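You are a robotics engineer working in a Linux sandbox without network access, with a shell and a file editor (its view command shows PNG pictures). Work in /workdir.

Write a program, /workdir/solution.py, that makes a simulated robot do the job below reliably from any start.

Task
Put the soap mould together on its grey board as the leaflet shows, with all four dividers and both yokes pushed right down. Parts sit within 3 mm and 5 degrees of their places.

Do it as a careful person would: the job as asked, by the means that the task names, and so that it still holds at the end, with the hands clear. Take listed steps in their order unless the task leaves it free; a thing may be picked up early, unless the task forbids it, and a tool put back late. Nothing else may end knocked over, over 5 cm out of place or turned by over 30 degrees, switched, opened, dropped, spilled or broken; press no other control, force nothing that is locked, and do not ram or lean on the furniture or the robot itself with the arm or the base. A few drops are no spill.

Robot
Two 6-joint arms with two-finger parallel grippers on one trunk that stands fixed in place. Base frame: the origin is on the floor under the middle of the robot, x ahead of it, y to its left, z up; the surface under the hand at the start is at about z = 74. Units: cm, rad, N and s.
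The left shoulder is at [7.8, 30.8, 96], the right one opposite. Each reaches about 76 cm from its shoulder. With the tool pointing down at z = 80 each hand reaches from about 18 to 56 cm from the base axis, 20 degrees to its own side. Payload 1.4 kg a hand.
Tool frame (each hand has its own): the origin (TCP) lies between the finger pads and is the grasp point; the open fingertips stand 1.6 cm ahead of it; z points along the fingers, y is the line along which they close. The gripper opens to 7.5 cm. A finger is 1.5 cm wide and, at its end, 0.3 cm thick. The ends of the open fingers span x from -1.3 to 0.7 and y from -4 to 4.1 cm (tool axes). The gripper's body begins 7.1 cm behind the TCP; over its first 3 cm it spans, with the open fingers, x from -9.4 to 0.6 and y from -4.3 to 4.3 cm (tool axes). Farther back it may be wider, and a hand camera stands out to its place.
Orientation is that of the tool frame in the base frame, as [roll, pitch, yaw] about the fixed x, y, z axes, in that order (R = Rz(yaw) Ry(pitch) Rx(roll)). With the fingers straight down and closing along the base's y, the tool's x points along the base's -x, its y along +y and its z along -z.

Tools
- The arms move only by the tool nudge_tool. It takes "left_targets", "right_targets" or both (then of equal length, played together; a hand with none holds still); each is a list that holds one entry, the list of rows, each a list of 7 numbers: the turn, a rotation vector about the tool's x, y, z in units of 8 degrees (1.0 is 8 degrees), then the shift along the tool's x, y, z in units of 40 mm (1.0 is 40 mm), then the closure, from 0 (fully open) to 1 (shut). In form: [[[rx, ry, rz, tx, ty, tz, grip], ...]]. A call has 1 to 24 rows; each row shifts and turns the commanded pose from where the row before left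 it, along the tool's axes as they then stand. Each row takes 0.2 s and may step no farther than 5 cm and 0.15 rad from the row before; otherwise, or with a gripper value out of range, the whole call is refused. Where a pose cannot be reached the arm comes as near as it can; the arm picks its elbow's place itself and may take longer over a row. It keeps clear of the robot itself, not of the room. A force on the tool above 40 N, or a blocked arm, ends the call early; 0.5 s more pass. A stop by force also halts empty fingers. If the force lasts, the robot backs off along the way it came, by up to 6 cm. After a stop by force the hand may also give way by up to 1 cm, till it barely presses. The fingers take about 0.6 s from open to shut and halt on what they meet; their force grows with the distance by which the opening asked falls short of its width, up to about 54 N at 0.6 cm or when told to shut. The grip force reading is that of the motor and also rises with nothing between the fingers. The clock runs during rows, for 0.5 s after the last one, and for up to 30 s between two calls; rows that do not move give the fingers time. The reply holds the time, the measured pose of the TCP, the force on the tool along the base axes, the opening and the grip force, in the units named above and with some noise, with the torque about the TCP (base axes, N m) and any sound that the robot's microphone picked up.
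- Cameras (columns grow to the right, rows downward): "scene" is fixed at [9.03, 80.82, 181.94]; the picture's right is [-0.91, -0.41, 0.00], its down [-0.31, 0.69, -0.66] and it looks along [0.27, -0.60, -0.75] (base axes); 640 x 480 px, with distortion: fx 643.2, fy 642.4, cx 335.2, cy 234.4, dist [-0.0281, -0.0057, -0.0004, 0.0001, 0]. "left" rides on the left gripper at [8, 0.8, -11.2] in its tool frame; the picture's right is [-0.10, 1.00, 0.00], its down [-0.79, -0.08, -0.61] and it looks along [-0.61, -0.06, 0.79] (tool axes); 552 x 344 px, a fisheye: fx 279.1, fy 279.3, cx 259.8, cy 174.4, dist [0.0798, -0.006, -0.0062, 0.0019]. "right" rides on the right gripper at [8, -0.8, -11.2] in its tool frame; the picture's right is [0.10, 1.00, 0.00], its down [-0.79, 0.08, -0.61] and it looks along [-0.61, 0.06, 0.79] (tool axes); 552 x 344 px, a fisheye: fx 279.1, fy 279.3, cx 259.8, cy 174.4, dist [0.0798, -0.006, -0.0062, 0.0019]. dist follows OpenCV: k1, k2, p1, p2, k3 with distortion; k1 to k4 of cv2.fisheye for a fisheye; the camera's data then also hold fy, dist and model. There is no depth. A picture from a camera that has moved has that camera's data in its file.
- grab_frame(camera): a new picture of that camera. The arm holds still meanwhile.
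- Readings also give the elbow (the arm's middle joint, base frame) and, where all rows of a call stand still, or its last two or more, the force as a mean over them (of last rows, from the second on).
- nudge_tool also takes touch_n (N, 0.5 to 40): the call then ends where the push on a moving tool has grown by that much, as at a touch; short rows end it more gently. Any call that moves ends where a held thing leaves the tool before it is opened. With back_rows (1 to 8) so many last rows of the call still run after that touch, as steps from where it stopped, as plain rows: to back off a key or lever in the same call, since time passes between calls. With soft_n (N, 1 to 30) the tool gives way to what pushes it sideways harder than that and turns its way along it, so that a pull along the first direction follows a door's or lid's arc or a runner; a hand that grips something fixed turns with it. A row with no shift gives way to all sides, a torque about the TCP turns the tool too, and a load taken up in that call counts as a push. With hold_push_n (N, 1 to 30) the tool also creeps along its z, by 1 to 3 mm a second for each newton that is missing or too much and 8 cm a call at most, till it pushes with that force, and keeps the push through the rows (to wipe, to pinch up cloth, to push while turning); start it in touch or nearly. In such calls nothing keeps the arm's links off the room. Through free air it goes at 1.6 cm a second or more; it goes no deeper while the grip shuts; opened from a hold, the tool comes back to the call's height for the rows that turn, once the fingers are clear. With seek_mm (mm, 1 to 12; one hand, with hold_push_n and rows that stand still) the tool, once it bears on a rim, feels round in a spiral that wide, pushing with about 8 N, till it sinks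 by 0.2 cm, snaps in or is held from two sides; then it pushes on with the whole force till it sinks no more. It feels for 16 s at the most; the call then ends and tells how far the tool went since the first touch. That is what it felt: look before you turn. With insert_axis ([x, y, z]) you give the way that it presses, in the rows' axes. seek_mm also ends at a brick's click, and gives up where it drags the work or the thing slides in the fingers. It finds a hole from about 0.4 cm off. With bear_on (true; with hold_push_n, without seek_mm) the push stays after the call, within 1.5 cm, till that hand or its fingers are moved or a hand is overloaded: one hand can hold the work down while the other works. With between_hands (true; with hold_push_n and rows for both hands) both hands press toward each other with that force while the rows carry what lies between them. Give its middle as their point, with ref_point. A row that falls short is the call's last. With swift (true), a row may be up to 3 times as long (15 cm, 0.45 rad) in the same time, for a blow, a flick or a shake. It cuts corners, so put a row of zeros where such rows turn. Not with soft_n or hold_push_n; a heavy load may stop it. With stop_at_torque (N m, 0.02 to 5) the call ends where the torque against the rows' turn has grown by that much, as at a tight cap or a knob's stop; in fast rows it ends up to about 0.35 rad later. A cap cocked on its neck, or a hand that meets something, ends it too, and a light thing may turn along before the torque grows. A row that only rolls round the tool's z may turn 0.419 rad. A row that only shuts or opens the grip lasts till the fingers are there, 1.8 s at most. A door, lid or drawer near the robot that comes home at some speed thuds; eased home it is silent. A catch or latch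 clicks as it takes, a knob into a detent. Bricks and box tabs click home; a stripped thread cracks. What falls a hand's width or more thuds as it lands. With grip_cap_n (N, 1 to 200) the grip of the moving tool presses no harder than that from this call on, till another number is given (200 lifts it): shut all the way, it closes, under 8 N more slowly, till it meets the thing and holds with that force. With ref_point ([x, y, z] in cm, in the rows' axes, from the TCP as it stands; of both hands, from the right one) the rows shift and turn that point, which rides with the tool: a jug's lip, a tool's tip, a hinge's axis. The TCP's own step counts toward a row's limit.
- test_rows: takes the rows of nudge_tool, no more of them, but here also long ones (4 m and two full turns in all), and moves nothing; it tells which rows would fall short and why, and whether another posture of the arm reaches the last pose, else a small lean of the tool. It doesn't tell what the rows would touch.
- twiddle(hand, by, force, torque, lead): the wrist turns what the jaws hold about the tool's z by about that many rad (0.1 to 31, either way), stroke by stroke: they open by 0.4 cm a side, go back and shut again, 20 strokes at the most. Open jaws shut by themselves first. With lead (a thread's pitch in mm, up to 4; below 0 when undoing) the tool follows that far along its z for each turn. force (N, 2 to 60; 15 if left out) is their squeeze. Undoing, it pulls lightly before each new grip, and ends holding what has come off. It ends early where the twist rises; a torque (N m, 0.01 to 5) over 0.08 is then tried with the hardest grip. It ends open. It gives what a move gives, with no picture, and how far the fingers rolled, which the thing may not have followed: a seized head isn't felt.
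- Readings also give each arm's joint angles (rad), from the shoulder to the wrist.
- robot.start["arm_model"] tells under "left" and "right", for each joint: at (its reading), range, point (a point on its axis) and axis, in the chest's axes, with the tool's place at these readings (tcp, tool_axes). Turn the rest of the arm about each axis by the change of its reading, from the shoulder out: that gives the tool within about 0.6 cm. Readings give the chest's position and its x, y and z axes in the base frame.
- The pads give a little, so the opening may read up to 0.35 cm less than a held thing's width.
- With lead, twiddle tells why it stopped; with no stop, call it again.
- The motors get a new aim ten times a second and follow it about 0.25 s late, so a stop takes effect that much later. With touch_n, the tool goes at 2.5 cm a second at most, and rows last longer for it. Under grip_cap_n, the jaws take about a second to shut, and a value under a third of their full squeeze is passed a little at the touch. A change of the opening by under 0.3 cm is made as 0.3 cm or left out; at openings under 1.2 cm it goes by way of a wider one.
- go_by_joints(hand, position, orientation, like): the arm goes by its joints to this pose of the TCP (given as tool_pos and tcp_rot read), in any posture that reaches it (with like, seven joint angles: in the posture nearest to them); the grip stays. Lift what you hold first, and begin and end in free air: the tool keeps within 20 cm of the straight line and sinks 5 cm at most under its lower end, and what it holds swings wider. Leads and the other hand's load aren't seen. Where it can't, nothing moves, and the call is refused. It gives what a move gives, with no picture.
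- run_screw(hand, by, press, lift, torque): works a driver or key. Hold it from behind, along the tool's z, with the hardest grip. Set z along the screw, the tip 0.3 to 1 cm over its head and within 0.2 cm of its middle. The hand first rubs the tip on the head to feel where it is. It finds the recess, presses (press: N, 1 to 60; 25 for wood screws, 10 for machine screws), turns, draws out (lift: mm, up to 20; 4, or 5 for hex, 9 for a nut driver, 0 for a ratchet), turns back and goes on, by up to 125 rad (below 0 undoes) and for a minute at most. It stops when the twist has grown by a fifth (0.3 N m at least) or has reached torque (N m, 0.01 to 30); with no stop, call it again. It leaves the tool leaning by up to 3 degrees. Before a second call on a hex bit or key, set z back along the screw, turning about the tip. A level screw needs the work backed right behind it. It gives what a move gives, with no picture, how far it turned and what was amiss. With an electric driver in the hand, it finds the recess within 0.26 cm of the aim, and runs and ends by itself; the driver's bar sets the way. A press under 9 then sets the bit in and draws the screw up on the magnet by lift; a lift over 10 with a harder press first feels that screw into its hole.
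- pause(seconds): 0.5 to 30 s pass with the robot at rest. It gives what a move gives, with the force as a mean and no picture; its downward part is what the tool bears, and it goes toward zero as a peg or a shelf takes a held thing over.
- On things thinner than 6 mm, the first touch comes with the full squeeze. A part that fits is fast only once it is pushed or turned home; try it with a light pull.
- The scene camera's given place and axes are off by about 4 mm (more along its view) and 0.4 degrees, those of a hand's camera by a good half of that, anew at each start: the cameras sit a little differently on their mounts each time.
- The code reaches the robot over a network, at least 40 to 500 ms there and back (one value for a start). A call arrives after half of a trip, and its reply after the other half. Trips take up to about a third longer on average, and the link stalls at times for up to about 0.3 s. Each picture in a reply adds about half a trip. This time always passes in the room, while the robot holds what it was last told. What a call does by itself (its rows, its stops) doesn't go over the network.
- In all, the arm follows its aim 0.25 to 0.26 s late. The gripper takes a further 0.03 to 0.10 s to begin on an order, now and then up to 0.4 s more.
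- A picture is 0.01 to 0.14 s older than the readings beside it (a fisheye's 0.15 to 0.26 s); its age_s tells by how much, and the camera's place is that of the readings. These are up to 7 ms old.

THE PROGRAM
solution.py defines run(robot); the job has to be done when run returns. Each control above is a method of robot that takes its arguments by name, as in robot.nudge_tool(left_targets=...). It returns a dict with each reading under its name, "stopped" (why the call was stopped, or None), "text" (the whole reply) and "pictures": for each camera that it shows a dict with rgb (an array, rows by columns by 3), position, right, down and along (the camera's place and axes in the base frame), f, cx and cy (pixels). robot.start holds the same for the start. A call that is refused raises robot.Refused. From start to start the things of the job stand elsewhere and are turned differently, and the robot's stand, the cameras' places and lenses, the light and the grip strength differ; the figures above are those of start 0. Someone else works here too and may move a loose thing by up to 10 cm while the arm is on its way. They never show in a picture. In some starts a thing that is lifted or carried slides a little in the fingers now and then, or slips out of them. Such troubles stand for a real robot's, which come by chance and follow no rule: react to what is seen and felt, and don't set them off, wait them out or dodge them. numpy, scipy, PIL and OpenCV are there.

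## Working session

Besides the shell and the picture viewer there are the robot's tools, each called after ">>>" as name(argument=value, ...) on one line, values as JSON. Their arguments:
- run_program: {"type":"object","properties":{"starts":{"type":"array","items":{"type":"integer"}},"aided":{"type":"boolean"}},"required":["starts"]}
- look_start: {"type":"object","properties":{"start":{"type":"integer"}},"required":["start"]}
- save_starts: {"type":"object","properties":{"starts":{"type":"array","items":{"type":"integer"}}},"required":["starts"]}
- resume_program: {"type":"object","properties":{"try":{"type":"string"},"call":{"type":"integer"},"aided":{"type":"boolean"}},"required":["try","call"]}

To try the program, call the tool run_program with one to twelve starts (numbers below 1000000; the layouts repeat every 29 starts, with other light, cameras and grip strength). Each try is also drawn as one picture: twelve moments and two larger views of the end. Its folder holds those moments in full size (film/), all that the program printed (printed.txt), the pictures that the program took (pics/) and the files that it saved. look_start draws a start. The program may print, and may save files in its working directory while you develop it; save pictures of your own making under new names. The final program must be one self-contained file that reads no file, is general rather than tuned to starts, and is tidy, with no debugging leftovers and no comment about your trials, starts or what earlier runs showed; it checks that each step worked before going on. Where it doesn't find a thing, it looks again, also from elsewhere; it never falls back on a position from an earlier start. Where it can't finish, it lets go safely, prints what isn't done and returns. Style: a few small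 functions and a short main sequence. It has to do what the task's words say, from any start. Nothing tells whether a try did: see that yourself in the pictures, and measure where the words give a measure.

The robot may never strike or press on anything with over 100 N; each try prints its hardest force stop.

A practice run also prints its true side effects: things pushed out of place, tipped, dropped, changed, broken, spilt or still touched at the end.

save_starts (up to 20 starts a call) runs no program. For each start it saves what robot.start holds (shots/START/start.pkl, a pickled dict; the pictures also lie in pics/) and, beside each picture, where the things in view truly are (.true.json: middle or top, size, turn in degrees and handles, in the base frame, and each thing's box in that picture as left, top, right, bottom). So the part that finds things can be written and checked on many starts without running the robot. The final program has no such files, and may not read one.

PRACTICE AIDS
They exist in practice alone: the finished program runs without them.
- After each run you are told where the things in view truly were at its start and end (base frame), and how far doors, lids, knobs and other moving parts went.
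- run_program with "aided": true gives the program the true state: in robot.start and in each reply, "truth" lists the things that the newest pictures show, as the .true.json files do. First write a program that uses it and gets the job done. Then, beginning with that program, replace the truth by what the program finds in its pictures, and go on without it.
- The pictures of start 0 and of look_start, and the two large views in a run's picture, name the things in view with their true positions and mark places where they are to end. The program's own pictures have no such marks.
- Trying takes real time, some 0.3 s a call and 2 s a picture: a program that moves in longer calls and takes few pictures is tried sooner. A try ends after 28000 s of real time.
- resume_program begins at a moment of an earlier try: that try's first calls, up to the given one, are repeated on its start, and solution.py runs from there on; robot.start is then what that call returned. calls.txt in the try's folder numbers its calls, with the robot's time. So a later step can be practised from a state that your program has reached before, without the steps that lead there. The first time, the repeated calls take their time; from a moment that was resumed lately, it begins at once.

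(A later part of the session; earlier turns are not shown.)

>>> run_program(starts=[203,204,205,206,207,208,209,210,211,212,213,214])

```text
start 203: the program ran to its end; ended at 966 s after 490 calls; force stops 0; side effects: none; picture: runs/029_start203/film.png
truly, at the start (base frame, cm): mould side middle [46.1, 12.3, 76.8], turned 2.0 degrees; mould end middle [45.9, -23.4, 76.7], turned 84.0 degrees; yoke middle [44.7, 33.8, 75.5], turned -57.0 degrees; mould side middle [63.6, 22.4, 76.8], turned 8.0 degrees; mould end middle [43.5, -34.4, 76.7], turned -176.0 degrees; yoke middle [36.7, -6.4, 75.5], turned 19.0 degrees; long divider middle [57.0, -28.3, 76.9], turned 0.0 degrees; cross divider middle [57.0, -32.1, 76.9], turned -90.0 degrees; cross divider middle [57.0, -35.9, 76.9], turned -90.0 degrees; cross divider middle [57.0, -39.7, 76.9], turned -90.0 degrees; red coupling middle [35.7, 43.9, 74.9], turned 180.0 degrees; yellow coupling middle [40.7, 43.9, 74.9], turned 180.0 degrees; green coupling middle [45.7, 43.9, 74.9], turned 180.0 degrees; blue coupling middle [50.3, 43.9, 74.9], turned -180.0 degrees; scent can middle [63.7, 38.0, 83.0], turned -90.0 degrees; colour can middle [63.7, 51.0, 83.0], turned -90.0 degrees
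truly, at the end (base frame, cm): mould side middle [43.6, -7.0, 78.2], turned 90.0 degrees; mould end middle [50.5, 2.8, 78.1], turned 90.0 degrees; yoke middle [50.5, 5.1, 80.2], turned -90.0 degrees; mould side middle [57.3, -7.1, 78.2], turned -90.0 degrees; mould end middle [50.5, -16.8, 78.1], turned -90.0 degrees; yoke middle [50.5, -19.2, 80.2], turned -90.0 degrees; long divider middle [50.6, -7.0, 78.5], turned 90.0 degrees; cross divider middle [50.5, -11.4, 78.5], turned -90.0 degrees; cross divider middle [50.5, -7.0, 78.5], turned -90.0 degrees; cross divider middle [50.5, -2.5, 78.5], turned -90.0 degrees; red coupling middle [35.7, 43.9, 74.9], turned 180.0 degrees; yellow coupling middle [40.7, 43.9, 74.9], turned 180.0 degrees; green coupling middle [45.7, 43.9, 74.9], turned 180.0 degrees; blue coupling middle [50.3, 43.9, 74.9], turned -180.0 degrees; scent can middle [63.7, 38.0, 83.0], turned -90.0 degrees
The mould is together.

start 204: the program ran to its end; ended at 269 s after 136 calls; force stops 0; side effects: none; picture: runs/029_start204/film.png
truly, at the start (base frame, cm): mould side middle [46.1, 13.1, 76.8], turned 6.0 degrees; mould end middle [41.0, -40.5, 76.7], turned 84.0 degrees; yoke middle [43.2, 18.3, 75.5], turned -89.0 degrees; mould side middle [62.1, 25.0, 76.8], turned 6.0 degrees; mould end middle [35.3, -26.7, 76.7], turned 152.0 degrees; yoke middle [35.5, 0.3, 75.5], turned -16.0 degrees; long divider middle [57.0, -28.3, 76.9], turned 0.0 degrees; cross divider middle [57.0, -32.1, 76.9], turned -90.0 degrees; cross divider middle [57.0, -35.9, 76.9], turned -90.0 degrees; cross divider middle [57.0, -39.7, 76.9], turned -90.0 degrees; leaflet middle [72.7, -3.5, 88.7], turned -91.0 degrees
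truly, at the end (base frame, cm): mould side middle [43.7, -7.0, 78.2], turned 90.0 degrees; mould end middle [41.0, -40.5, 76.7], turned 84.0 degrees; yoke middle [43.2, 18.3, 75.5], turned -89.0 degrees; mould side middle [57.4, -7.0, 78.2], turned -90.0 degrees; mould end middle [35.3, -26.7, 76.7], turned 152.0 degrees; yoke middle [35.5, 0.3, 75.5], turned -16.0 degrees; long divider middle [57.0, -28.3, 76.9], turned 0.0 degrees; cross divider middle [57.0, -32.1, 76.9], turned -90.0 degrees; cross divider middle [57.0, -35.9, 76.9], turned -90.0 degrees; cross divider middle [57.0, -39.7, 76.9], turned -90.0 degrees; red coupling middle [35.7, 43.9, 74.9], turned 180.0 degrees; yellow coupling middle [40.7, 43.9, 74.9], turned 180.0 degrees; green coupling middle [45.7, 43.9, 74.9], turned 180.0 degrees; blue coupling middle [50.3, 43.9, 74.9], turned -180.0 degrees; scent can middle [63.7, 38.0, 83.0], turned -90.0 degrees
Setback: the yoke is not where it was.
Setback: there is no way to bring the next end to its place.
Setback: there is no way to bring the next end to its place.
Setback: there is no way to bring the next end to its place.
Setback: there is no way to bring the next end to its place.
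Setback: there is no way to bring the next end to its place.
Setback: there is no way to bring the next end to its place.
Not done: still to be put in: end, end, long divider, cross divider, cross divider, cross divider, yoke.

start 205: the program ran to its end; ended at 942 s after 459 calls; force stops 0; side effects: none; picture: runs/029_start205/film.png
truly, at the start (base frame, cm): mould side middle [46.6, 33.4, 76.8], turned -7.0 degrees; mould end middle [31.0, -30.7, 76.7], turned -164.0 degrees; yoke middle [44.5, 28.5, 75.5], turned -90.0 degrees; mould side middle [42.2, 19.6, 76.8], turned -160.0 degrees; mould end middle [38.2, -34.5, 76.7], turned 13.0 degrees; yoke middle [32.8, -1.7, 75.5], turned 0.0 degrees; long divider middle [52.0, -23.3, 76.9], turned 0.0 degrees; cross divider middle [52.0, -27.1, 76.9], turned -90.0 degrees; cross divider middle [52.0, -30.9, 76.9], turned -90.0 degrees; cross divider middle [52.0, -34.7, 76.9], turned -90.0 degrees; leaflet middle [67.6, 0.0, 88.7], turned -90.0 degrees; red coupling middle [30.7, 48.9, 74.9], turned 180.0 degrees; yellow coupling middle [35.7, 48.9, 74.9], turned 180.0 degrees
truly, at the end (base frame, cm): mould side middle [52.4, -2.1, 78.2], turned -90.0 degrees; mould end middle [45.4, -11.8, 78.1], turned -90.0 degrees; yoke middle [45.6, 10.2, 80.2], turned -91.0 degrees; mould side middle [38.7, -2.0, 78.2], turned 90.0 degrees; mould end middle [45.6, 7.8, 78.1], turned 89.0 degrees; yoke middle [45.4, -14.2, 80.2], turned -90.0 degrees; long divider middle [45.5, -2.1, 78.5], turned 89.0 degrees; cross divider middle [45.4, -6.7, 78.5], turned -91.0 degrees; cross divider middle [45.5, -2.1, 78.5], turned -91.0 degrees; cross divider middle [45.6, 2.4, 78.5], turned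 -91.0 degrees; red coupling middle [30.7, 48.9, 74.9], turned 180.0 degrees; yellow coupling middle [35.7, 48.9, 74.9], turned 180.0 degrees; green coupling middle [40.7, 48.9, 74.9], turned 180.0 degrees; blue coupling middle [45.3, 48.9, 74.9], turned -180.0 degrees; scent can middle [58.7, 43.0, 83.0], turned -90.0 degrees; colour can middle [58.7, 56.0, 83.0], turned -90.0 degrees
The mould is together.

start 206: the program ran to its end; ended at 1186 s after 715 calls; force stops 0; side effects: none; picture: runs/029_start206/film.png
truly, at the start (base frame, cm): mould side middle [37.7, 14.3, 76.8], turned -2.0 degrees; mould end middle [24.0, -38.6, 76.7], turned -159.0 degrees; yoke middle [44.7, 32.0, 75.5], turned 176.0 degrees; mould side middle [40.5, 18.5, 76.8], turned 180.0 degrees; mould end middle [34.2, -34.9, 76.7], turned -11.0 degrees; yoke middle [27.2, -14.7, 75.5], turned 7.0 degrees; long divider middle [47.0, -28.3, 76.9], turned 0.0 degrees; cross divider middle [47.0, -32.1, 76.9], turned -90.0 degrees; cross divider middle [47.0, -35.9, 76.9], turned -90.0 degrees; cross divider middle [47.0, -39.7, 76.9], turned -90.0 degrees; leaflet middle [62.6, -5.0, 88.7], turned -90.0 degrees; red coupling middle [25.7, 43.9, 74.9], turned 180.0 degrees; yellow coupling middle [30.7, 43.9, 74.9], turned 180.0 degrees; scent can middle [53.7, 38.0, 83.0], turned -90.0 degrees; green coupling middle [35.7, 43.9, 74.9], turned 180.0 degrees
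truly, at the end (base frame, cm): mould side middle [47.4, -7.0, 78.2], turned -90.0 degrees; mould end middle [40.5, -16.8, 78.1], turned -89.0 degrees; yoke middle [40.5, 5.2, 80.2], turned 90.0 degrees; mould side middle [33.6, -7.1, 78.2], turned 90.0 degrees; mould end middle [40.4, 2.7, 78.1], turned 90.0 degrees; yoke middle [40.5, -19.2, 80.2], turned -90.0 degrees; long divider middle [40.6, -7.0, 78.5], turned 90.0 degrees; cross divider middle [40.6, -11.5, 78.5], turned -90.0 degrees; cross divider middle [40.5, -2.5, 78.5], turned -90.0 degrees; cross divider middle [40.5, -7.0, 78.5], turned -90.0 degrees; red coupling middle [25.7, 43.9, 74.9], turned 180.0 degrees; yellow coupling middle [30.7, 43.9, 74.9], turned 180.0 degrees; green coupling middle [35.7, 43.9, 74.9], turned 180.0 degrees; blue coupling middle [40.3, 43.9, 74.9], turned -180.0 degrees; scent can middle [53.7, 38.0, 83.0], turned -90.0 degrees; colour can middle [53.7, 51.0, 83.0], turned -90.0 degrees
Setback: the left arm was stopped.
Setback: the side does not go in.
Setback: the side is not where it was.
The mould is together.

start 207: the program ran to its end; ended at 701 s after 448 calls; force stops 0; side effects: none; picture: runs/029_start207/film.png
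truly, at the start (base frame, cm): mould side middle [46.2, 12.8, 76.8], turned -2.0 degrees; mould end middle [60.3, -46.2, 76.7], turned -98.0 degrees; yoke middle [42.1, 30.1, 75.5], turned -47.0 degrees; mould side middle [48.2, 18.1, 76.8], turned 176.0 degrees; mould end middle [37.4, -38.0, 76.7], turned 8.0 degrees; yoke middle [35.4, -0.8, 75.5], turned 9.0 degrees; long divider middle [57.0, -28.3, 76.9], turned 0.0 degrees; cross divider middle [57.0, -32.1, 76.9], turned -90.0 degrees; cross divider middle [57.0, -35.9, 76.9], turned -90.0 degrees; cross divider middle [57.0, -39.7, 76.9], turned -90.0 degrees
truly, at the end (base frame, cm): mould side middle [57.3, -7.0, 78.2], turned -90.0 degrees; mould end middle [50.5, -16.8, 78.1], turned -90.0 degrees; yoke middle [50.6, 5.2, 80.2], turned -90.0 degrees; mould side middle [43.7, -7.0, 78.2], turned 90.0 degrees; mould end middle [50.5, 2.7, 78.1], turned 90.0 degrees; yoke middle [50.5, -19.2, 80.2], turned -90.0 degrees; long divider middle [50.6, -7.0, 78.5], turned 90.0 degrees; cross divider middle [50.5, -11.4, 78.5], turned -90.0 degrees; cross divider middle [50.5, -7.0, 78.5], turned -90.0 degrees; cross divider middle [50.5, -2.4, 78.5], turned -90.0 degrees; red coupling middle [35.7, 43.9, 74.9], turned 180.0 degrees; yellow coupling middle [40.7, 43.9, 74.9], turned 180.0 degrees; green coupling middle [45.7, 43.9, 74.9], turned 180.0 degrees; blue coupling middle [50.3, 43.9, 74.9], turned -180.0 degrees; scent can middle [63.7, 38.0, 83.0], turned -90.0 degrees
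The mould is together.

start 208: the program ran to its end; ended at 735 s after 457 calls; force stops 0; side effects: none; picture: runs/029_start208/film.png
truly, at the start (base frame, cm): mould side middle [45.3, 13.2, 76.8], turned 8.0 degrees; mould end middle [43.2, -28.8, 76.7], turned 171.0 degrees; yoke middle [48.2, 25.8, 75.5], turned -86.0 degrees; mould side middle [50.5, 18.5, 76.8], turned 180.0 degrees; mould end middle [35.1, -32.9, 76.7], turned -177.0 degrees; yoke middle [35.3, -14.9, 75.5], turned -152.0 degrees; long divider middle [57.0, -28.3, 76.9], turned 0.0 degrees; cross divider middle [57.0, -32.1, 76.9], turned -90.0 degrees; cross divider middle [57.0, -35.9, 76.9], turned -90.0 degrees; cross divider middle [57.0, -39.7, 76.9], turned -90.0 degrees; red coupling middle [35.7, 43.9, 74.9], turned 180.0 degrees; yellow coupling middle [40.7, 43.9, 74.9], turned 180.0 degrees; green coupling middle [45.7, 43.9, 74.9], turned 180.0 degrees; blue coupling middle [50.3, 43.9, 74.9], turned -180.0 degrees; scent can middle [63.7, 38.0, 83.0], turned -90.0 degrees; colour can middle [63.7, 51.0, 83.0], turned -90.0 degrees
truly, at the end (base frame, cm): mould side middle [57.3, -6.9, 78.2], turned -90.0 degrees; mould end middle [50.4, 2.8, 78.1], turned 90.0 degrees; yoke middle [50.5, 5.2, 80.2], turned -90.0 degrees; mould side middle [43.6, -6.9, 78.2], turned 90.0 degrees; mould end middle [50.5, -16.7, 78.1], turned -90.0 degrees; yoke middle [50.4, -19.1, 80.2], turned -90.0 degrees; long divider middle [50.5, -7.0, 78.5], turned 90.0 degrees; cross divider middle [50.5, -11.5, 78.5], turned -90.0 degrees; cross divider middle [50.5, -7.0, 78.5], turned -90.0 degrees; cross divider middle [50.4, -2.5, 78.5], turned -90.0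 degrees; red coupling middle [35.7, 43.9, 74.9], turned 180.0 degrees; yellow coupling middle [40.7, 43.9, 74.9], turned 180.0 degrees; green coupling middle [45.7, 43.9, 74.9], turned 180.0 degrees; blue coupling middle [50.3, 43.9, 74.9], turned -180.0 degrees; scent can middle [63.7, 38.0, 83.0], turned -90.0 degrees
The mould is together.

start 209: the program ran to its end; ended at 739 s after 483 calls; force stops 0; side effects: none; picture: runs/029_start209/film.png
truly, at the start (base frame, cm): mould side middle [52.3, -17.3, 76.8], turned -44.0 degrees; mould end middle [11.5, -61.2, 76.7], turned -142.0 degrees; yoke middle [67.2, -11.0, 75.5], turned -36.0 degrees; mould side middle [55.9, -15.6, 76.8], turned 135.0 degrees; mould end middle [9.3, -48.3, 76.7], turned 60.0 degrees; yoke middle [32.9, -15.7, 75.5], turned 148.0 degrees; long divider middle [27.4, -53.3, 76.9], turned -45.0 degrees; cross divider middle [24.7, -55.9, 76.9], turned -135.0 degrees; cross divider middle [22.0, -58.6, 76.9], turned -135.0 degrees; cross divider middle [19.3, -61.3, 76.9], turned -135.0 degrees; leaflet middle [54.9, -48.3, 88.7], turned -136.0 degrees; red coupling middle [63.3, 12.8, 74.9], turned 135.0 degrees
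truly, at the end (base frame, cm): mould side middle [33.0, -28.8, 78.2], turned 45.0 degrees; mould end middle [30.9, -40.5, 78.1], turned -135.0 degrees; yoke middle [46.4, -25.0, 80.2], turned -135.0 degrees; mould side middle [42.6, -38.4, 78.2], turned -135.0 degrees; mould end middle [44.7, -26.7, 78.1], turned 45.0 degrees; yoke middle [29.1, -42.2, 80.2], turned 45.0 degrees; long divider middle [37.9, -33.5, 78.5], turned 45.0 degrees; cross divider middle [34.8, -36.7, 78.5], turned -135.0 degrees; cross divider middle [37.9, -33.5, 78.5], turned -135.0 degrees; cross divider middle [41.1, -30.3, 78.5], turned -134.0 degrees; leaflet middle [54.9, -48.3, 88.7], turned -136.0 degrees
The mould is together.

start 210: the program ran to its end; ended at 1020 s after 568 calls; force stops 0; side effects: none; picture: runs/029_start210/film.png
truly, at the start (base frame, cm): mould side middle [43.5, 16.5, 76.8], turned 10.0 degrees; mould end middle [35.3, -31.9, 76.7], turned -3.0 degrees; yoke middle [41.5, 38.7, 75.5], turned -95.0 degrees; mould side middle [52.5, 29.7, 76.8], turned 8.0 degrees; mould end middle [41.8, -35.0, 76.7], turned 1.0 degrees; yoke middle [30.6, -12.6, 75.5], turned -21.0 degrees; long divider middle [52.0, -23.3, 76.9], turned 0.0 degrees; cross divider middle [52.0, -27.1, 76.9], turned -90.0 degrees; cross divider middle [52.0, -30.9, 76.9], turned -90.0 degrees; cross divider middle [52.0, -34.7, 76.9], turned -90.0 degrees; leaflet middle [67.6, 0.0, 88.7], turned -90.0 degrees; red coupling middle [30.7, 48.9, 74.9], turned 180.0 degrees; yellow coupling middle [35.7, 48.9, 74.9], turned 180.0 degrees; scent can middle [58.7, 43.0, 83.0], turned -90.0 degrees; green coupling middle [40.7, 48.9, 74.9], turned 180.0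 degrees
truly, at the end (base frame, cm): mould side middle [38.6, -2.0, 78.2], turned 90.0 degrees; mould end middle [45.4, -11.8, 78.1], turned -90.0 degrees; yoke middle [45.5, 10.2, 80.2], turned -90.0 degrees; mould side middle [52.3, -1.9, 78.2], turned -90.0 degrees; mould end middle [45.5, 7.8, 78.1], turned 90.0 degrees; yoke middle [45.5, -14.1, 80.2], turned -90.0 degrees; long divider middle [45.4, -1.9, 78.5], turned 90.0 degrees; cross divider middle [45.5, -6.4, 78.5], turned -90.0 degrees; cross divider middle [45.4, -2.0, 78.5], turned -90.0 degrees; cross divider middle [45.5, 2.7, 78.5], turned -90.0 degrees; red coupling middle [30.7, 48.9, 74.9], turned 180.0 degrees; yellow coupling middle [35.7, 48.9, 74.9], turned 180.0 degrees; green coupling middle [40.7, 48.9, 74.9], turned 180.0 degrees; blue coupling middle [45.3, 48.9, 74.9], turned -180.0 degrees; scent can middle [58.7, 43.0, 83.0], turned -90.0 degrees; colour can middle [58.7, 56.0, 83.0], turned -90.0 degrees
Setback: the side has slid too far in the fingers.
The mould is together.

start 211: the program ran to its end; ended at 1285 s after 798 calls; force stops 0; side effects: none; picture: runs/029_start211/film.png
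truly, at the start (base frame, cm): mould side middle [41.3, 17.7, 76.8], turned 1.0 degrees; mould end middle [30.0, -25.8, 76.7], turned -152.0 degrees; yoke middle [36.9, 30.8, 75.5], turned 101.0 degrees; mould side middle [47.1, 23.7, 76.8], turned -180.0 degrees; mould end middle [42.8, -31.8, 76.7], turned 9.0 degrees; yoke middle [32.3, 1.6, 75.5], turned 174.0 degrees; long divider middle [52.0, -23.3, 76.9], turned 0.0 degrees; cross divider middle [52.0, -27.1, 76.9], turned -90.0 degrees; cross divider middle [52.0, -30.9, 76.9], turned -90.0 degrees; cross divider middle [52.0, -34.7, 76.9], turned -90.0 degrees; leaflet middle [67.6, 0.0, 88.7], turned -90.0 degrees
truly, at the end (base frame, cm): mould side middle [52.3, -1.9, 78.2], turned -90.0 degrees; mould end middle [45.4, -11.7, 78.1], turned -90.0 degrees; yoke middle [45.6, 10.3, 80.2], turned 89.0 degrees; mould side middle [38.7, -1.9, 78.2], turned 90.0 degrees; mould end middle [45.5, 7.9, 78.1], turned 90.0 degrees; yoke middle [45.5, -14.1, 80.2], turned 90.0 degrees; long divider middle [45.4, -2.0, 78.5], turned 90.0 degrees; cross divider middle [45.4, -6.5, 78.5], turned -90.0 degrees; cross divider middle [45.4, 2.5, 78.5], turned -90.0 degrees; cross divider middle [45.4, -2.0, 78.5], turned -90.0 degrees; red coupling middle [30.7, 48.9, 74.9], turned -180.0 degrees; yellow coupling middle [35.7, 48.9, 74.9], turned -180.0 degrees; green coupling middle [40.7, 48.9, 74.9], turned -180.0 degrees; blue coupling middle [45.3, 48.9, 74.9], turned -180.0 degrees; scent can middle [58.7, 43.0, 83.0], turned -90.0 degrees; colour can middle [58.7, 56.0, 83.0], turned -90.0 degrees
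Setback: the side does not go in.
Setback: the side has slid too far in the fingers.
Setback: the yoke is not where it was.
The mould is together.

start 212: the program ran to its end; ended at 1014 s after 612 calls; force stops 0; side effects: none; picture: runs/029_start212/film.png
truly, at the start (base frame, cm): mould side middle [43.6, 18.1, 76.8], turned -4.0 degrees; mould end middle [34.1, -27.5, 76.7], turned 151.0 degrees; yoke middle [37.9, 32.5, 75.5], turned 89.0 degrees; mould side middle [44.4, 22.6, 76.8], turned 180.0 degrees; mould end middle [56.2, -40.5, 76.7], turned 87.0 degrees; yoke middle [30.7, -1.1, 75.5], turned 14.0 degrees; long divider middle [52.0, -23.3, 76.9], turned 0.0 degrees; cross divider middle [52.0, -27.1, 76.9], turned -90.0 degrees; cross divider middle [52.0, -30.9, 76.9], turned -90.0 degrees; cross divider middle [52.0, -34.7, 76.9], turned -90.0 degrees; leaflet middle [67.7, 0.4, 88.7], turned -89.0 degrees
truly, at the end (base frame, cm): mould side middle [52.3, -1.9, 78.2], turned -90.0 degrees; mould end middle [45.5, -11.7, 78.1], turned -90.0 degrees; yoke middle [45.5, 10.2, 80.2], turned 90.0 degrees; mould side middle [38.6, -2.0, 78.2], turned 90.0 degrees; mould end middle [45.6, 7.8, 78.1], turned 90.0 degrees; yoke middle [45.5, -14.2, 80.2], turned -90.0 degrees; long divider middle [45.6, -2.0, 78.5], turned 90.0 degrees; cross divider middle [45.5, -6.4, 78.5], turned -90.0 degrees; cross divider middle [45.6, -1.9, 78.5], turned -90.0 degrees; cross divider middle [45.6, 2.5, 78.5], turned -90.0 degrees; red coupling middle [30.7, 48.9, 74.9], turned 180.0 degrees; yellow coupling middle [35.7, 48.9, 74.9], turned 180.0 degrees; green coupling middle [40.7, 48.9, 74.9], turned 180.0 degrees;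 blue coupling middle [45.3, 48.9, 74.9], turned -180.0 degrees; scent can middle [58.7, 43.0, 83.0], turned -90.0 degrees; colour can middle [58.7, 56.0, 83.0], turned -90.0 degrees
The mould is together.

start 213: the program ran to its end; ended at 821 s after 522 calls; force stops 0; side effects: none; picture: runs/029_start213/film.png
truly, at the start (base frame, cm): mould side middle [40.6, 19.9, 76.8], turned 1.0 degrees; mould end middle [32.6, -35.6, 76.7], turned 4.0 degrees; yoke middle [43.6, 31.3, 75.5], turned -94.0 degrees; mould side middle [45.4, 24.3, 76.8], turned -179.0 degrees; mould end middle [56.0, -40.0, 76.7], turned -117.0 degrees; yoke middle [30.9, 4.3, 75.5], turned -163.0 degrees; long divider middle [52.0, -23.3, 76.9], turned 0.0 degrees; cross divider middle [52.0, -27.1, 76.9], turned -90.0 degrees; cross divider middle [52.0, -30.9, 76.9], turned -90.0 degrees; cross divider middle [52.0, -34.7, 76.9], turned -90.0 degrees; leaflet middle [67.6, 0.0, 88.7], turned -90.0 degrees
truly, at the end (base frame, cm): mould side middle [52.3, -2.0, 78.2], turned -90.0 degrees; mould end middle [45.4, 7.8, 78.1], turned 90.0 degrees; yoke middle [45.5, 10.2, 80.2], turned -91.0 degrees; mould side middle [38.7, -1.9, 78.2], turned 90.0 degrees; mould end middle [45.5, -11.7, 78.1], turned -90.0 degrees; yoke middle [45.5, -14.2, 80.2], turned 89.0 degrees; long divider middle [45.4, -2.0, 78.5], turned 90.0 degrees; cross divider middle [45.5, -6.4, 78.5], turned -90.0 degrees; cross divider middle [45.4, -1.9, 78.5], turned -90.0 degrees; cross divider middle [45.5, 2.6, 78.5], turned -90.0 degrees; red coupling middle [30.7, 48.9, 74.9], turned 180.0 degrees; yellow coupling middle [35.7, 48.9, 74.9], turned 180.0 degrees; green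 coupling middle [40.7, 48.9, 74.9], turned 180.0 degrees; blue coupling middle [45.3, 48.9, 74.9], turned -180.0 degrees; scent can middle [58.7, 43.0, 83.0], turned -90.0 degrees; colour can middle [58.7, 56.0, 83.0], turned -90.0 degrees
The mould is together.

start 214: the program ran to its end; ended at 765 s after 475 calls; force stops 0; side effects: none; picture: runs/029_start214/film.png
truly, at the start (base frame, cm): mould side middle [34.4, 16.1, 76.8], turned 169.0 degrees; mould end middle [26.2, -33.8, 76.7], turned -3.0 degrees; yoke middle [31.4, 35.6, 75.5], turned -102.0 degrees; mould side middle [31.0, 25.3, 76.8], turned 179.0 degrees; mould end middle [32.5, -34.5, 76.7], turned -13.0 degrees; yoke middle [21.0, -5.4, 75.5], turned -25.0 degrees; long divider middle [42.0, -23.3, 76.9], turned 0.0 degrees; cross divider middle [42.0, -27.1, 76.9], turned -90.0 degrees; cross divider middle [42.0, -30.9, 76.9], turned -90.0 degrees; cross divider middle [42.0, -34.7, 76.9], turned -90.0 degrees; leaflet middle [57.6, 0.0, 88.7], turned -90.0 degrees
truly, at the end (base frame, cm): mould side middle [42.3, -2.0, 78.2], turned -90.0 degrees; mould end middle [35.4, -11.8, 78.1], turned -90.0 degrees; yoke middle [35.5, 10.2, 80.2], turned -90.0 degrees; mould side middle [28.6, -1.9, 78.2], turned 90.0 degrees; mould end middle [35.4, 7.8, 78.1], turned 90.0 degrees; yoke middle [35.5, -14.2, 80.2], turned 90.0 degrees; long divider middle [35.5, -2.0, 78.5], turned 90.0 degrees; cross divider middle [35.5, -6.5, 78.5], turned -90.0 degrees; cross divider middle [35.4, -2.0, 78.5], turned -90.0 degrees; cross divider middle [35.4, 2.5, 78.5], turned -90.0 degrees; yellow coupling middle [25.7, 48.9, 74.9], turned 180.0 degrees; green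 coupling middle [30.7, 48.9, 74.9], turned 180.0 degrees; scent can middle [48.7, 43.0, 83.0], turned -90.0 degrees; blue coupling middle [35.3, 48.9, 74.9], turned -180.0 degrees; colour can middle [48.7, 56.0, 83.0], turned -90.0 degrees
Setback: the left arm was stopped.
The mould is together.
```

View /workdir/runs/029_start204/film.png

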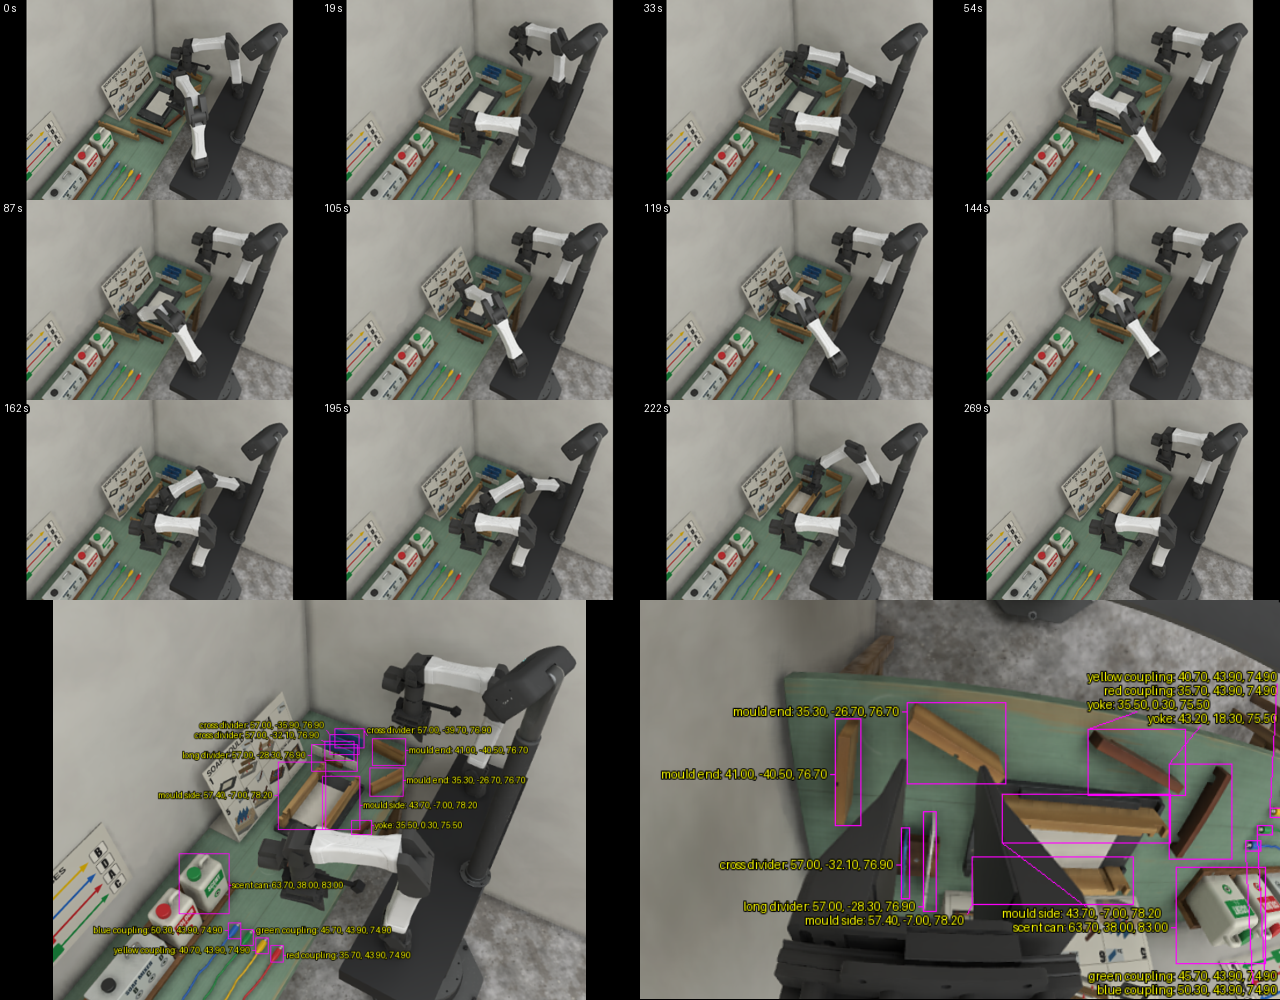

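```bash
cd /workdir && ls runs/029_start204 runs/029_start204/pics | head -80; tail -40 runs/029_start204/calls.txt | cut -c1-160; cat m/e_search.py m/h_survey.py
```

```text
runs/029_start204:
calls.txt
film
film.png
pics
printed.txt
solution.py

runs/029_start204/pics:
000_left.json
000_left.png
000_right.json
000_right.png
000_scene.json
000_scene.png
002_right.json
002_right.png
007_right.json
007_right.png
010_right.json
010_right.png
014_right.json
014_right.png
018_right.json
018_right.png
021_right.json
021_right.png
025_right.json
025_right.png
029_right.json
029_right.png
034_left.json
034_left.png
038_left.json
038_left.png
041_left.json
041_left.png
045_left.json
045_left.png
048_left.json
048_left.png
052_left.json
052_left.png
056_left.json
056_left.png
062_left.json
062_left.png
066_left.json
066_left.png
071_left.json
071_left.png
079_left.json
079_left.png
086_left.json
086_left.png
093_left.json
093_left.png
098_left.json
098_left.png
104_left.json
104_left.png
109_right.json
109_right.png
112_right.json
112_right.png
116_right.json
116_right.png
120_left.json
120_left.png
124_left.json
124_left.png
129_right.json
129_right.png
134_right.json
134_right.png
139_right.json
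139_right.png
146_right.json
146_right.png
151_right.json
97 178.3 s nudge_tool
98 179.4 s pause
99 179.5 s grab_frame
100 181.8 s nudge_tool
101 182.9 s pause
102 183.0 s grab_frame
103 190.5 s nudge_tool
104 194.8 s nudge_tool
105 195.9 s pause
106 196.0 s grab_frame
107 199.1 s nudge_tool
108 200.1 s nudge_tool
109 202.9 s nudge_tool
110 204.0 s pause
111 204.1 s grab_frame
112 210.1 s nudge_tool
113 213.3 s nudge_tool
114 214.4 s pause
115 214.5 s grab_frame
116 218.0 s nudge_tool
117 220.2 s nudge_tool
118 222.3 s nudge_tool
119 224.3 s nudge_tool
120 225.4 s pause
121 225.5 s grab_frame
122 227.6 s nudge_tool
123 229.7 s nudge_tool
124 231.5 s nudge_tool
125 232.6 s pause
126 232.7 s grab_frame
127 238.4 s nudge_tool
128 239.2 s nudge_tool
129 240.3 s pause
130 240.4 s grab_frame
131 241.9 s nudge_tool
132 242.9 s nudge_tool
133 244.7 s nudge_tool
134 245.8 s pause
135 245.9 s grab_frame
136 268.7 s nudge_tool
# ---------------------------------------------------------------- finding things

CELL = .25
TALLEST = 18.5  # of what stands on the table, the leaflet aside
CORNER = np.array([-66, -40])
GRID = np.stack(np.meshgrid(np.arange(-66, 66.1, CELL), np.arange(-40, 40.1, CELL), [0]), -1)[:, :, 0]


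def rectangle(half_length, half_width, columns, rows):
    return np.array(list(product(np.linspace(-half_length, half_length, columns),
                                 np.linspace(-half_width, half_width, rows), [0])))


def mean_at(layer, cells, yaw, points):
    """The mean of a top-view layer over a pattern of points, turned by yaw and set on each of these cells."""
    return sample(layer, cells[:, None] + put(about(Z, yaw), points)[:, :2] / CELL).mean(1)


def best_poses(likely, rate, step, count):
    """The best-rated flat poses on the likely cells of the grid, a few cm apart."""
    cells, yaws, found = np.argwhere(likely)[:30000, ::-1], np.arange(0, 180, step) * DEG, []
    scores = np.array([rate(cells, yaw) for yaw in yaws]) if len(cells) else np.zeros((0, 0))
    spots = cells * CELL + CORNER
    while scores.size and len(found) < count and scores.max() > 0:
        i, j = np.unravel_index(scores.argmax(), scores.shape)
        found.append(flat(*spots[j], yaws[i]))
        along, across = abs(put(inv(found[-1]), np.c_[spots, 0 * spots[:, 0]])[:, :2].T)
        scores[:, (along < 7) & (across < 1.5)] = 0
    return found


def spot_board(picture):
    """Where this picture, from its present pose, puts the board: a white plate in a grey frame. None if nowhere."""
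    ahead = flat(*picture.pose[:2, 3], np.arctan2(*picture.pose[1::-1, Z]) - 90 * DEG, 2) @ shift(0, 25, 0)
    white, grey, green = [picture.at(picture.colours[c], put(ahead, GRID)) for c in (WHITE, GREY, TABLE)]
    plate, rim = rectangle(8.5, 5.5, 9, 7), rectangle(14, 8, 15, 9)
    rim = rim[(abs(rim[:, X]) > 9.5) | (abs(rim[:, Y]) > 6.5)]

    def rate(cells, yaw):
        return mean_at(white - grey - green, cells, yaw, plate) + mean_at(grey - white - green, cells, yaw, rim) - .6

    found = best_poses((cv2.blur(white, (25, 25)) > .3) & (GRID[..., :2] % 1 == 0).all(-1), rate, 4, 1)
    return ahead @ found[0] @ shift(0, 0, -2) if found else None


def top_view(pictures, z, layer):
    """The mean of a layer over the pictures that show each grid point at this height."""
    total, count = 0, .3
    for picture in pictures:
        spots = put(inv(picture.pose), GRID[::4, ::4] + (0, 0, z))
        coarse = np.dstack([picture.pixels(spots), np.clip(3 - length(spots) / 20, 0, 1)]).astype(np.float32)
        fine = sample(coarse, GRID[..., :2] - CORNER)
        uv, weight = fine[..., :2], cv2.erode(sample(picture.clear, fine[..., :2]), None)[..., None] * fine[..., 2:]
        total, count = total + weight * np.atleast_3d(layer(picture, uv)), count + weight
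    return total / count


def edge_tensor(image):
    gx, gy = cv2.Scharr(image, -1, 1, 0) / 16, cv2.Scharr(image, -1, 0, 1) / 16
    return np.stack([(gx * gx).sum(-1), (gy * gy).sum(-1), (gx * gy).sum(-1)], -1)


def edge_layer(picture, uv):
    tensor = edge_tensor(sample(picture.rgb, uv))
    return tensor / (tensor[..., :1] + tensor[..., 1:2] + 40**2)


def spot_parts(pictures, shape, floor, taken):
    """Rated poses at which the pictures agree on an upright part's colour and on the edges of its top."""
    def colour(picture, uv):
        return sample(picture.colours[shape.colour] - picture.colours[TABLE], uv)

    top = floor + shape.height
    body = sum(top_view(pictures, top - down, colour) for down in (.2, .4 * shape.height))[..., 0] / 2
    edges = top_view(pictures, top, edge_layer)
    half, width = shape.half_length, shape.half_width
    patterns = rectangle(half - .3, width / 2, 15, 2), rectangle(half, width + 1.2, 9, 2), rectangle(half + 1, .1, 2, 2)

    def rate(cells, yaw):
        c, s = np.cos(yaw), np.sin(yaw)
        rims = mean_at(edges, cells, yaw, rectangle(half - .5, width, 15, 2)) @ (s * s, c * c, -2 * s * c)
        ends = mean_at(edges, cells, yaw, rectangle(half, width / 2, 2, 2)) @ (c * c, s * s, 2 * s * c)
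        inside, flanks, tips = [mean_at(body, cells, yaw, points) for points in patterns]
        return inside - .3 * flanks - .15 * tips + rims + .4 * ends - .85

    likely = (body > .1) & (body > cv2.blur(body, (33, 33)) + .1) & ~taken
    return [shift(0, 0, floor) @ pose for pose in best_poses(likely, rate, 2, 3)]


def groove_side(pictures, part):
    """Above zero if the pictures show the part's grooves on its +y face, below zero if on the other."""
    shape, evidence = part.shape, 0
    middle, step, depth = (9.78, 1.15, .6) if shape is SIDE else (0, .8, .4)
    for picture, x, side in product(pictures, {middle, -middle}, (1, -1)):
        eye = (inv(part.pose()) @ picture.pose)[:3, 3]
        spots = [(shape.half_width - depth / 2, 0)] + [(shape.half_width, z) for z in (.7, 1.5) if side * eye[Y] > 5]
        points = put(part.pose(), np.array([[(x + k * step, side * y, shape.height - z) for k in (-1, 0, 1)]
                                            for y, z in spots]))
        shade = np.log(picture.at(picture.rgb, points) + 5)
        contrast = np.minimum(length(shade[:, 1] - shade[:, 0]), length(shade[:, 1] - shade[:, 2]))
        weight = picture.at(picture.clear, points).min(1) * (20 / length(eye - (x, 0, shape.height)))**2
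        evidence += side * np.minimum(contrast, .5) @ weight
    return evidence


def spot_leaflet(pictures):
    """The pose of the leaflet's foot, a long edge with table before it (-y) and paper behind; None if not seen."""
    paper = top_view(pictures, 0, lambda p, uv: sample(p.colours[WHITE] - p.colours[TABLE], uv))[..., 0]
    line = rectangle(20, 0, 21, 1)

    def rate(cells, yaw):
        yaw -= np.pi * (yaw > np.pi / 2)
        return mean_at(paper, cells, yaw, line + (0, .6, 0)) - mean_at(paper, cells, yaw, line - (0, .6, 0)) - .7

    found = best_poses((abs(GRID[..., X]) < 15) & (abs(GRID[..., Y] - 17) < 7) & (GRID[..., X] % 1 == 0), rate, 1, 1)
    return found[0] @ about(Z, np.pi * (found[0][X, X] < 0)) if found else None


def footprints(scene, margin, cells):
    covered = np.zeros(cells.shape[:2], bool)
    for shape, pose in scene:
        covered |= (abs(put(inv(pose), cells)[..., :2]) < shape.bounds[:2, 1] + margin).all(-1)
    return covered


def carve(pictures, scene):
    """For each square cm, how high something other than this scene may stand there."""
    cells = GRID[::4, ::4]
    heights = np.full(cells.shape[:2], TALLEST)
    for picture in pictures:
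        table = cv2.erode(picture.colours[TABLE], None)
        for z in 14, 11, 8, 5, 2.5, 0:
            heights[(picture.at(table, cells + (0, 0, z)) > .7) & (heights > z)] = z
    bare = ndimage.binary_opening(heights == 0, np.ones((3, 3)))
    rows, columns = np.nonzero(bare)
    heights[np.cumsum(bare, 0) == 0] = 0
    heights[footprints(scene, 2.5, cells)] = 0
    heights = ndimage.grey_opening(heights, 2)
    heights[footprints([(s, pose) for s, pose in scene if s in DIVIDERS], (-2.5, 2.5), cells)] = 2
    leaflet = spot_leaflet(pictures)
    if leaflet is not None:
        along, behind = np.moveaxis(put(inv(leaflet), cells)[..., :2], -1, 0)
        heights = np.where((abs(along) < 22) & (behind > -.5), np.minimum(3.5 * behind + 1, 30), heights)
    heights[rows.max() + 2:] = heights[:, columns.max() + 2:] = heights[:, :columns.min()] = 99
    return heights


# ---------------------------------------------------------------- the survey

SURVEY = [(0, 0, 0), (10, -13, 30), (32, -14, 0), (33, 2, -30), (26, 12, 30), (4, 11, -20),
          (-12, -12, -30), (-32, -13, 0), (-38, 3, 30), (-28, 14, 0), (-18, 4, -40)]


def look(world, arm, target, distance=30, turn=0.):
    """A picture of the target, or None where this arm can't get one."""
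    q = viewpoint(world, arm, np.array(target, float), distance, turn)
    if q is not None:
        with suppress(Trouble):
            call_up(world, arm, q)
            return arm.picture()


def find_board(world, arm):
    """Looks from where the hand is, then round the table in front of the robot."""
    if world.find_board(arm.picture(), True):
        return
    for x, y in product((40, 52, 30), (-10, -35, 10)):
        picture = look(world, arm, (x, y, 0), 36)
        if picture and world.find_board(picture, True):
            return
    raise Trouble('the board was not found')


def reach_to(world, arm, spot):
    return length(arm.root(world.belief.x)[:2, 3] - spot[:2])


def look_round(world, spots):
    """Pictures of these spots (x, y, turn of the hand), each by the nearest arm that is tied to the board."""
    arms, pictures = [arm for arm in world.arms if arm.tied], []
    for arm, spot in product(arms, spots):
        if arm is min(arms, key=lambda other: reach_to(world, other, spot)):
            pictures += sight(world, arm, spot)
    return pictures


def sight(world, arm, spot):
    picture = look(world, arm, (*spot[:2], 2), 30, spot[2] * DEG)
    if picture:
        world.learn(picture, 20, .01)
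    return [picture] if picture else []


def survey(world):
    right, left = world.arms
    find_board(world, right)
    nearer_left = [spot for spot in SURVEY if reach_to(world, left, spot) < reach_to(world, right, spot)]
    pictures = look_round(world, [spot for spot in SURVEY if spot not in nearer_left])
    for turn in (0, -40, 40) if nearer_left else ():
        picture = look(world, left, (-3, 0, 0), 32, turn * DEG)
        if picture and world.find_board(picture, False):
            pictures.append(picture)
            break
    return pictures + look_round(world, nearer_left)


def standing(shape):
    return spread((.5, .5, .1), (2, .5, 3)) if shape in DIVIDERS else STANDING


def missing(world):
    return [shape for shape, seats in SEATS.items() for _ in seats[sum(p.shape is shape for p in world.parts):]]


def free_seats(world, shape):
    return [seat for seat in SEATS[shape] if not any(p.seat is seat for p in world.parts)]


def examine(world, pictures, parts, reach, trust):
    """Learns from these pictures, and gives for each part the share of its edges that they showed."""
    due, found = np.ones(len(parts)), np.zeros(len(parts))
    for picture in pictures:
        world.learn(picture, reach, trust)
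        due, found = due + [p.shown for p in parts], found + [p.shown * p.match for p in parts]
    return found / due


def try_parts(world, pictures, guesses):
    """Keeps those of the guessed parts (shape, pose, seat) that the pictures bear out."""
    new = [Thing(world.belief, shape, pose, standing(shape) if seat is None else LET_GO, seat)
           for shape, pose, seat in guesses]
    world.parts += new
    for reach, trust in ((12, .01), (6, .03), (3, 1)) if new else ():
        for part, share in zip(new, examine(world, pictures, new, reach, trust)):
            if part.shape in GROOVED and part.seat is None and groove_side(pictures, part) < 0:
                part.reset(part.pose() @ about(Z, np.pi), STANDING / 2)
            note('  guess', reach, part.shape.name, round(share, 2), part.pose()[:3, 3]) if len(new) < 5 else 0  # dev
            if share < .4 and reach == 3:
                world.parts.remove(part)


def find_parts(world, pictures):
    """Adds the parts that are still missing, as far as these pictures show them standing loose."""
    guesses, taken = [], [(p.shape, p.pose()) for p in world.parts]
    for shape, count in Counter(missing(world)).items():
        poses = spot_parts(pictures, shape, RACK_FLOOR * (shape in DIVIDERS), footprints(taken, 1, GRID))[:count]
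        guesses += [(shape, pose, None) for pose in poses]
        taken += [(shape, pose) for pose in poses if shape in GROOVED]
    try_parts(world, pictures, guesses)


def take_stock(world):
    """Finds the board, the parts and what stands in the way."""
    pictures = survey(world)
    for picture in pictures:
        world.learn(picture, 6, .03)
    find_parts(world, pictures)
    world.set_heights(carve(pictures, [(t.shape, t.pose()) for t in world.board + world.parts]))


def search(world):
    """Looks for missing parts: round where they were last seen, then all over the table."""
    near = [(x + dx, y + dy, turn) for x, y, _ in world.last_seen[-1:]
            for dx, dy, turn in ((0, 0, 0), (8, -4, 40), (-8, 3, -40))]
    pictures, known = [], list(world.parts)
    for spots in near, SURVEY:
        if missing(world):
            pictures += look_round(world, spots)
            for shape, seat in [(shape, seat) for shape in SEATS for seat in free_seats(world, shape)]:
                if shape in missing(world):
                    try_parts(world, pictures, [(shape, seat, seat)])
            find_parts(world, pictures)
    found = [(p.shape, p.pose()) for p in world.parts if p not in known and p.shape not in DIVIDERS]
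    world.set_heights(np.where(footprints(found, 2.5, GRID[::4, ::4]), 0, world.heights))
```

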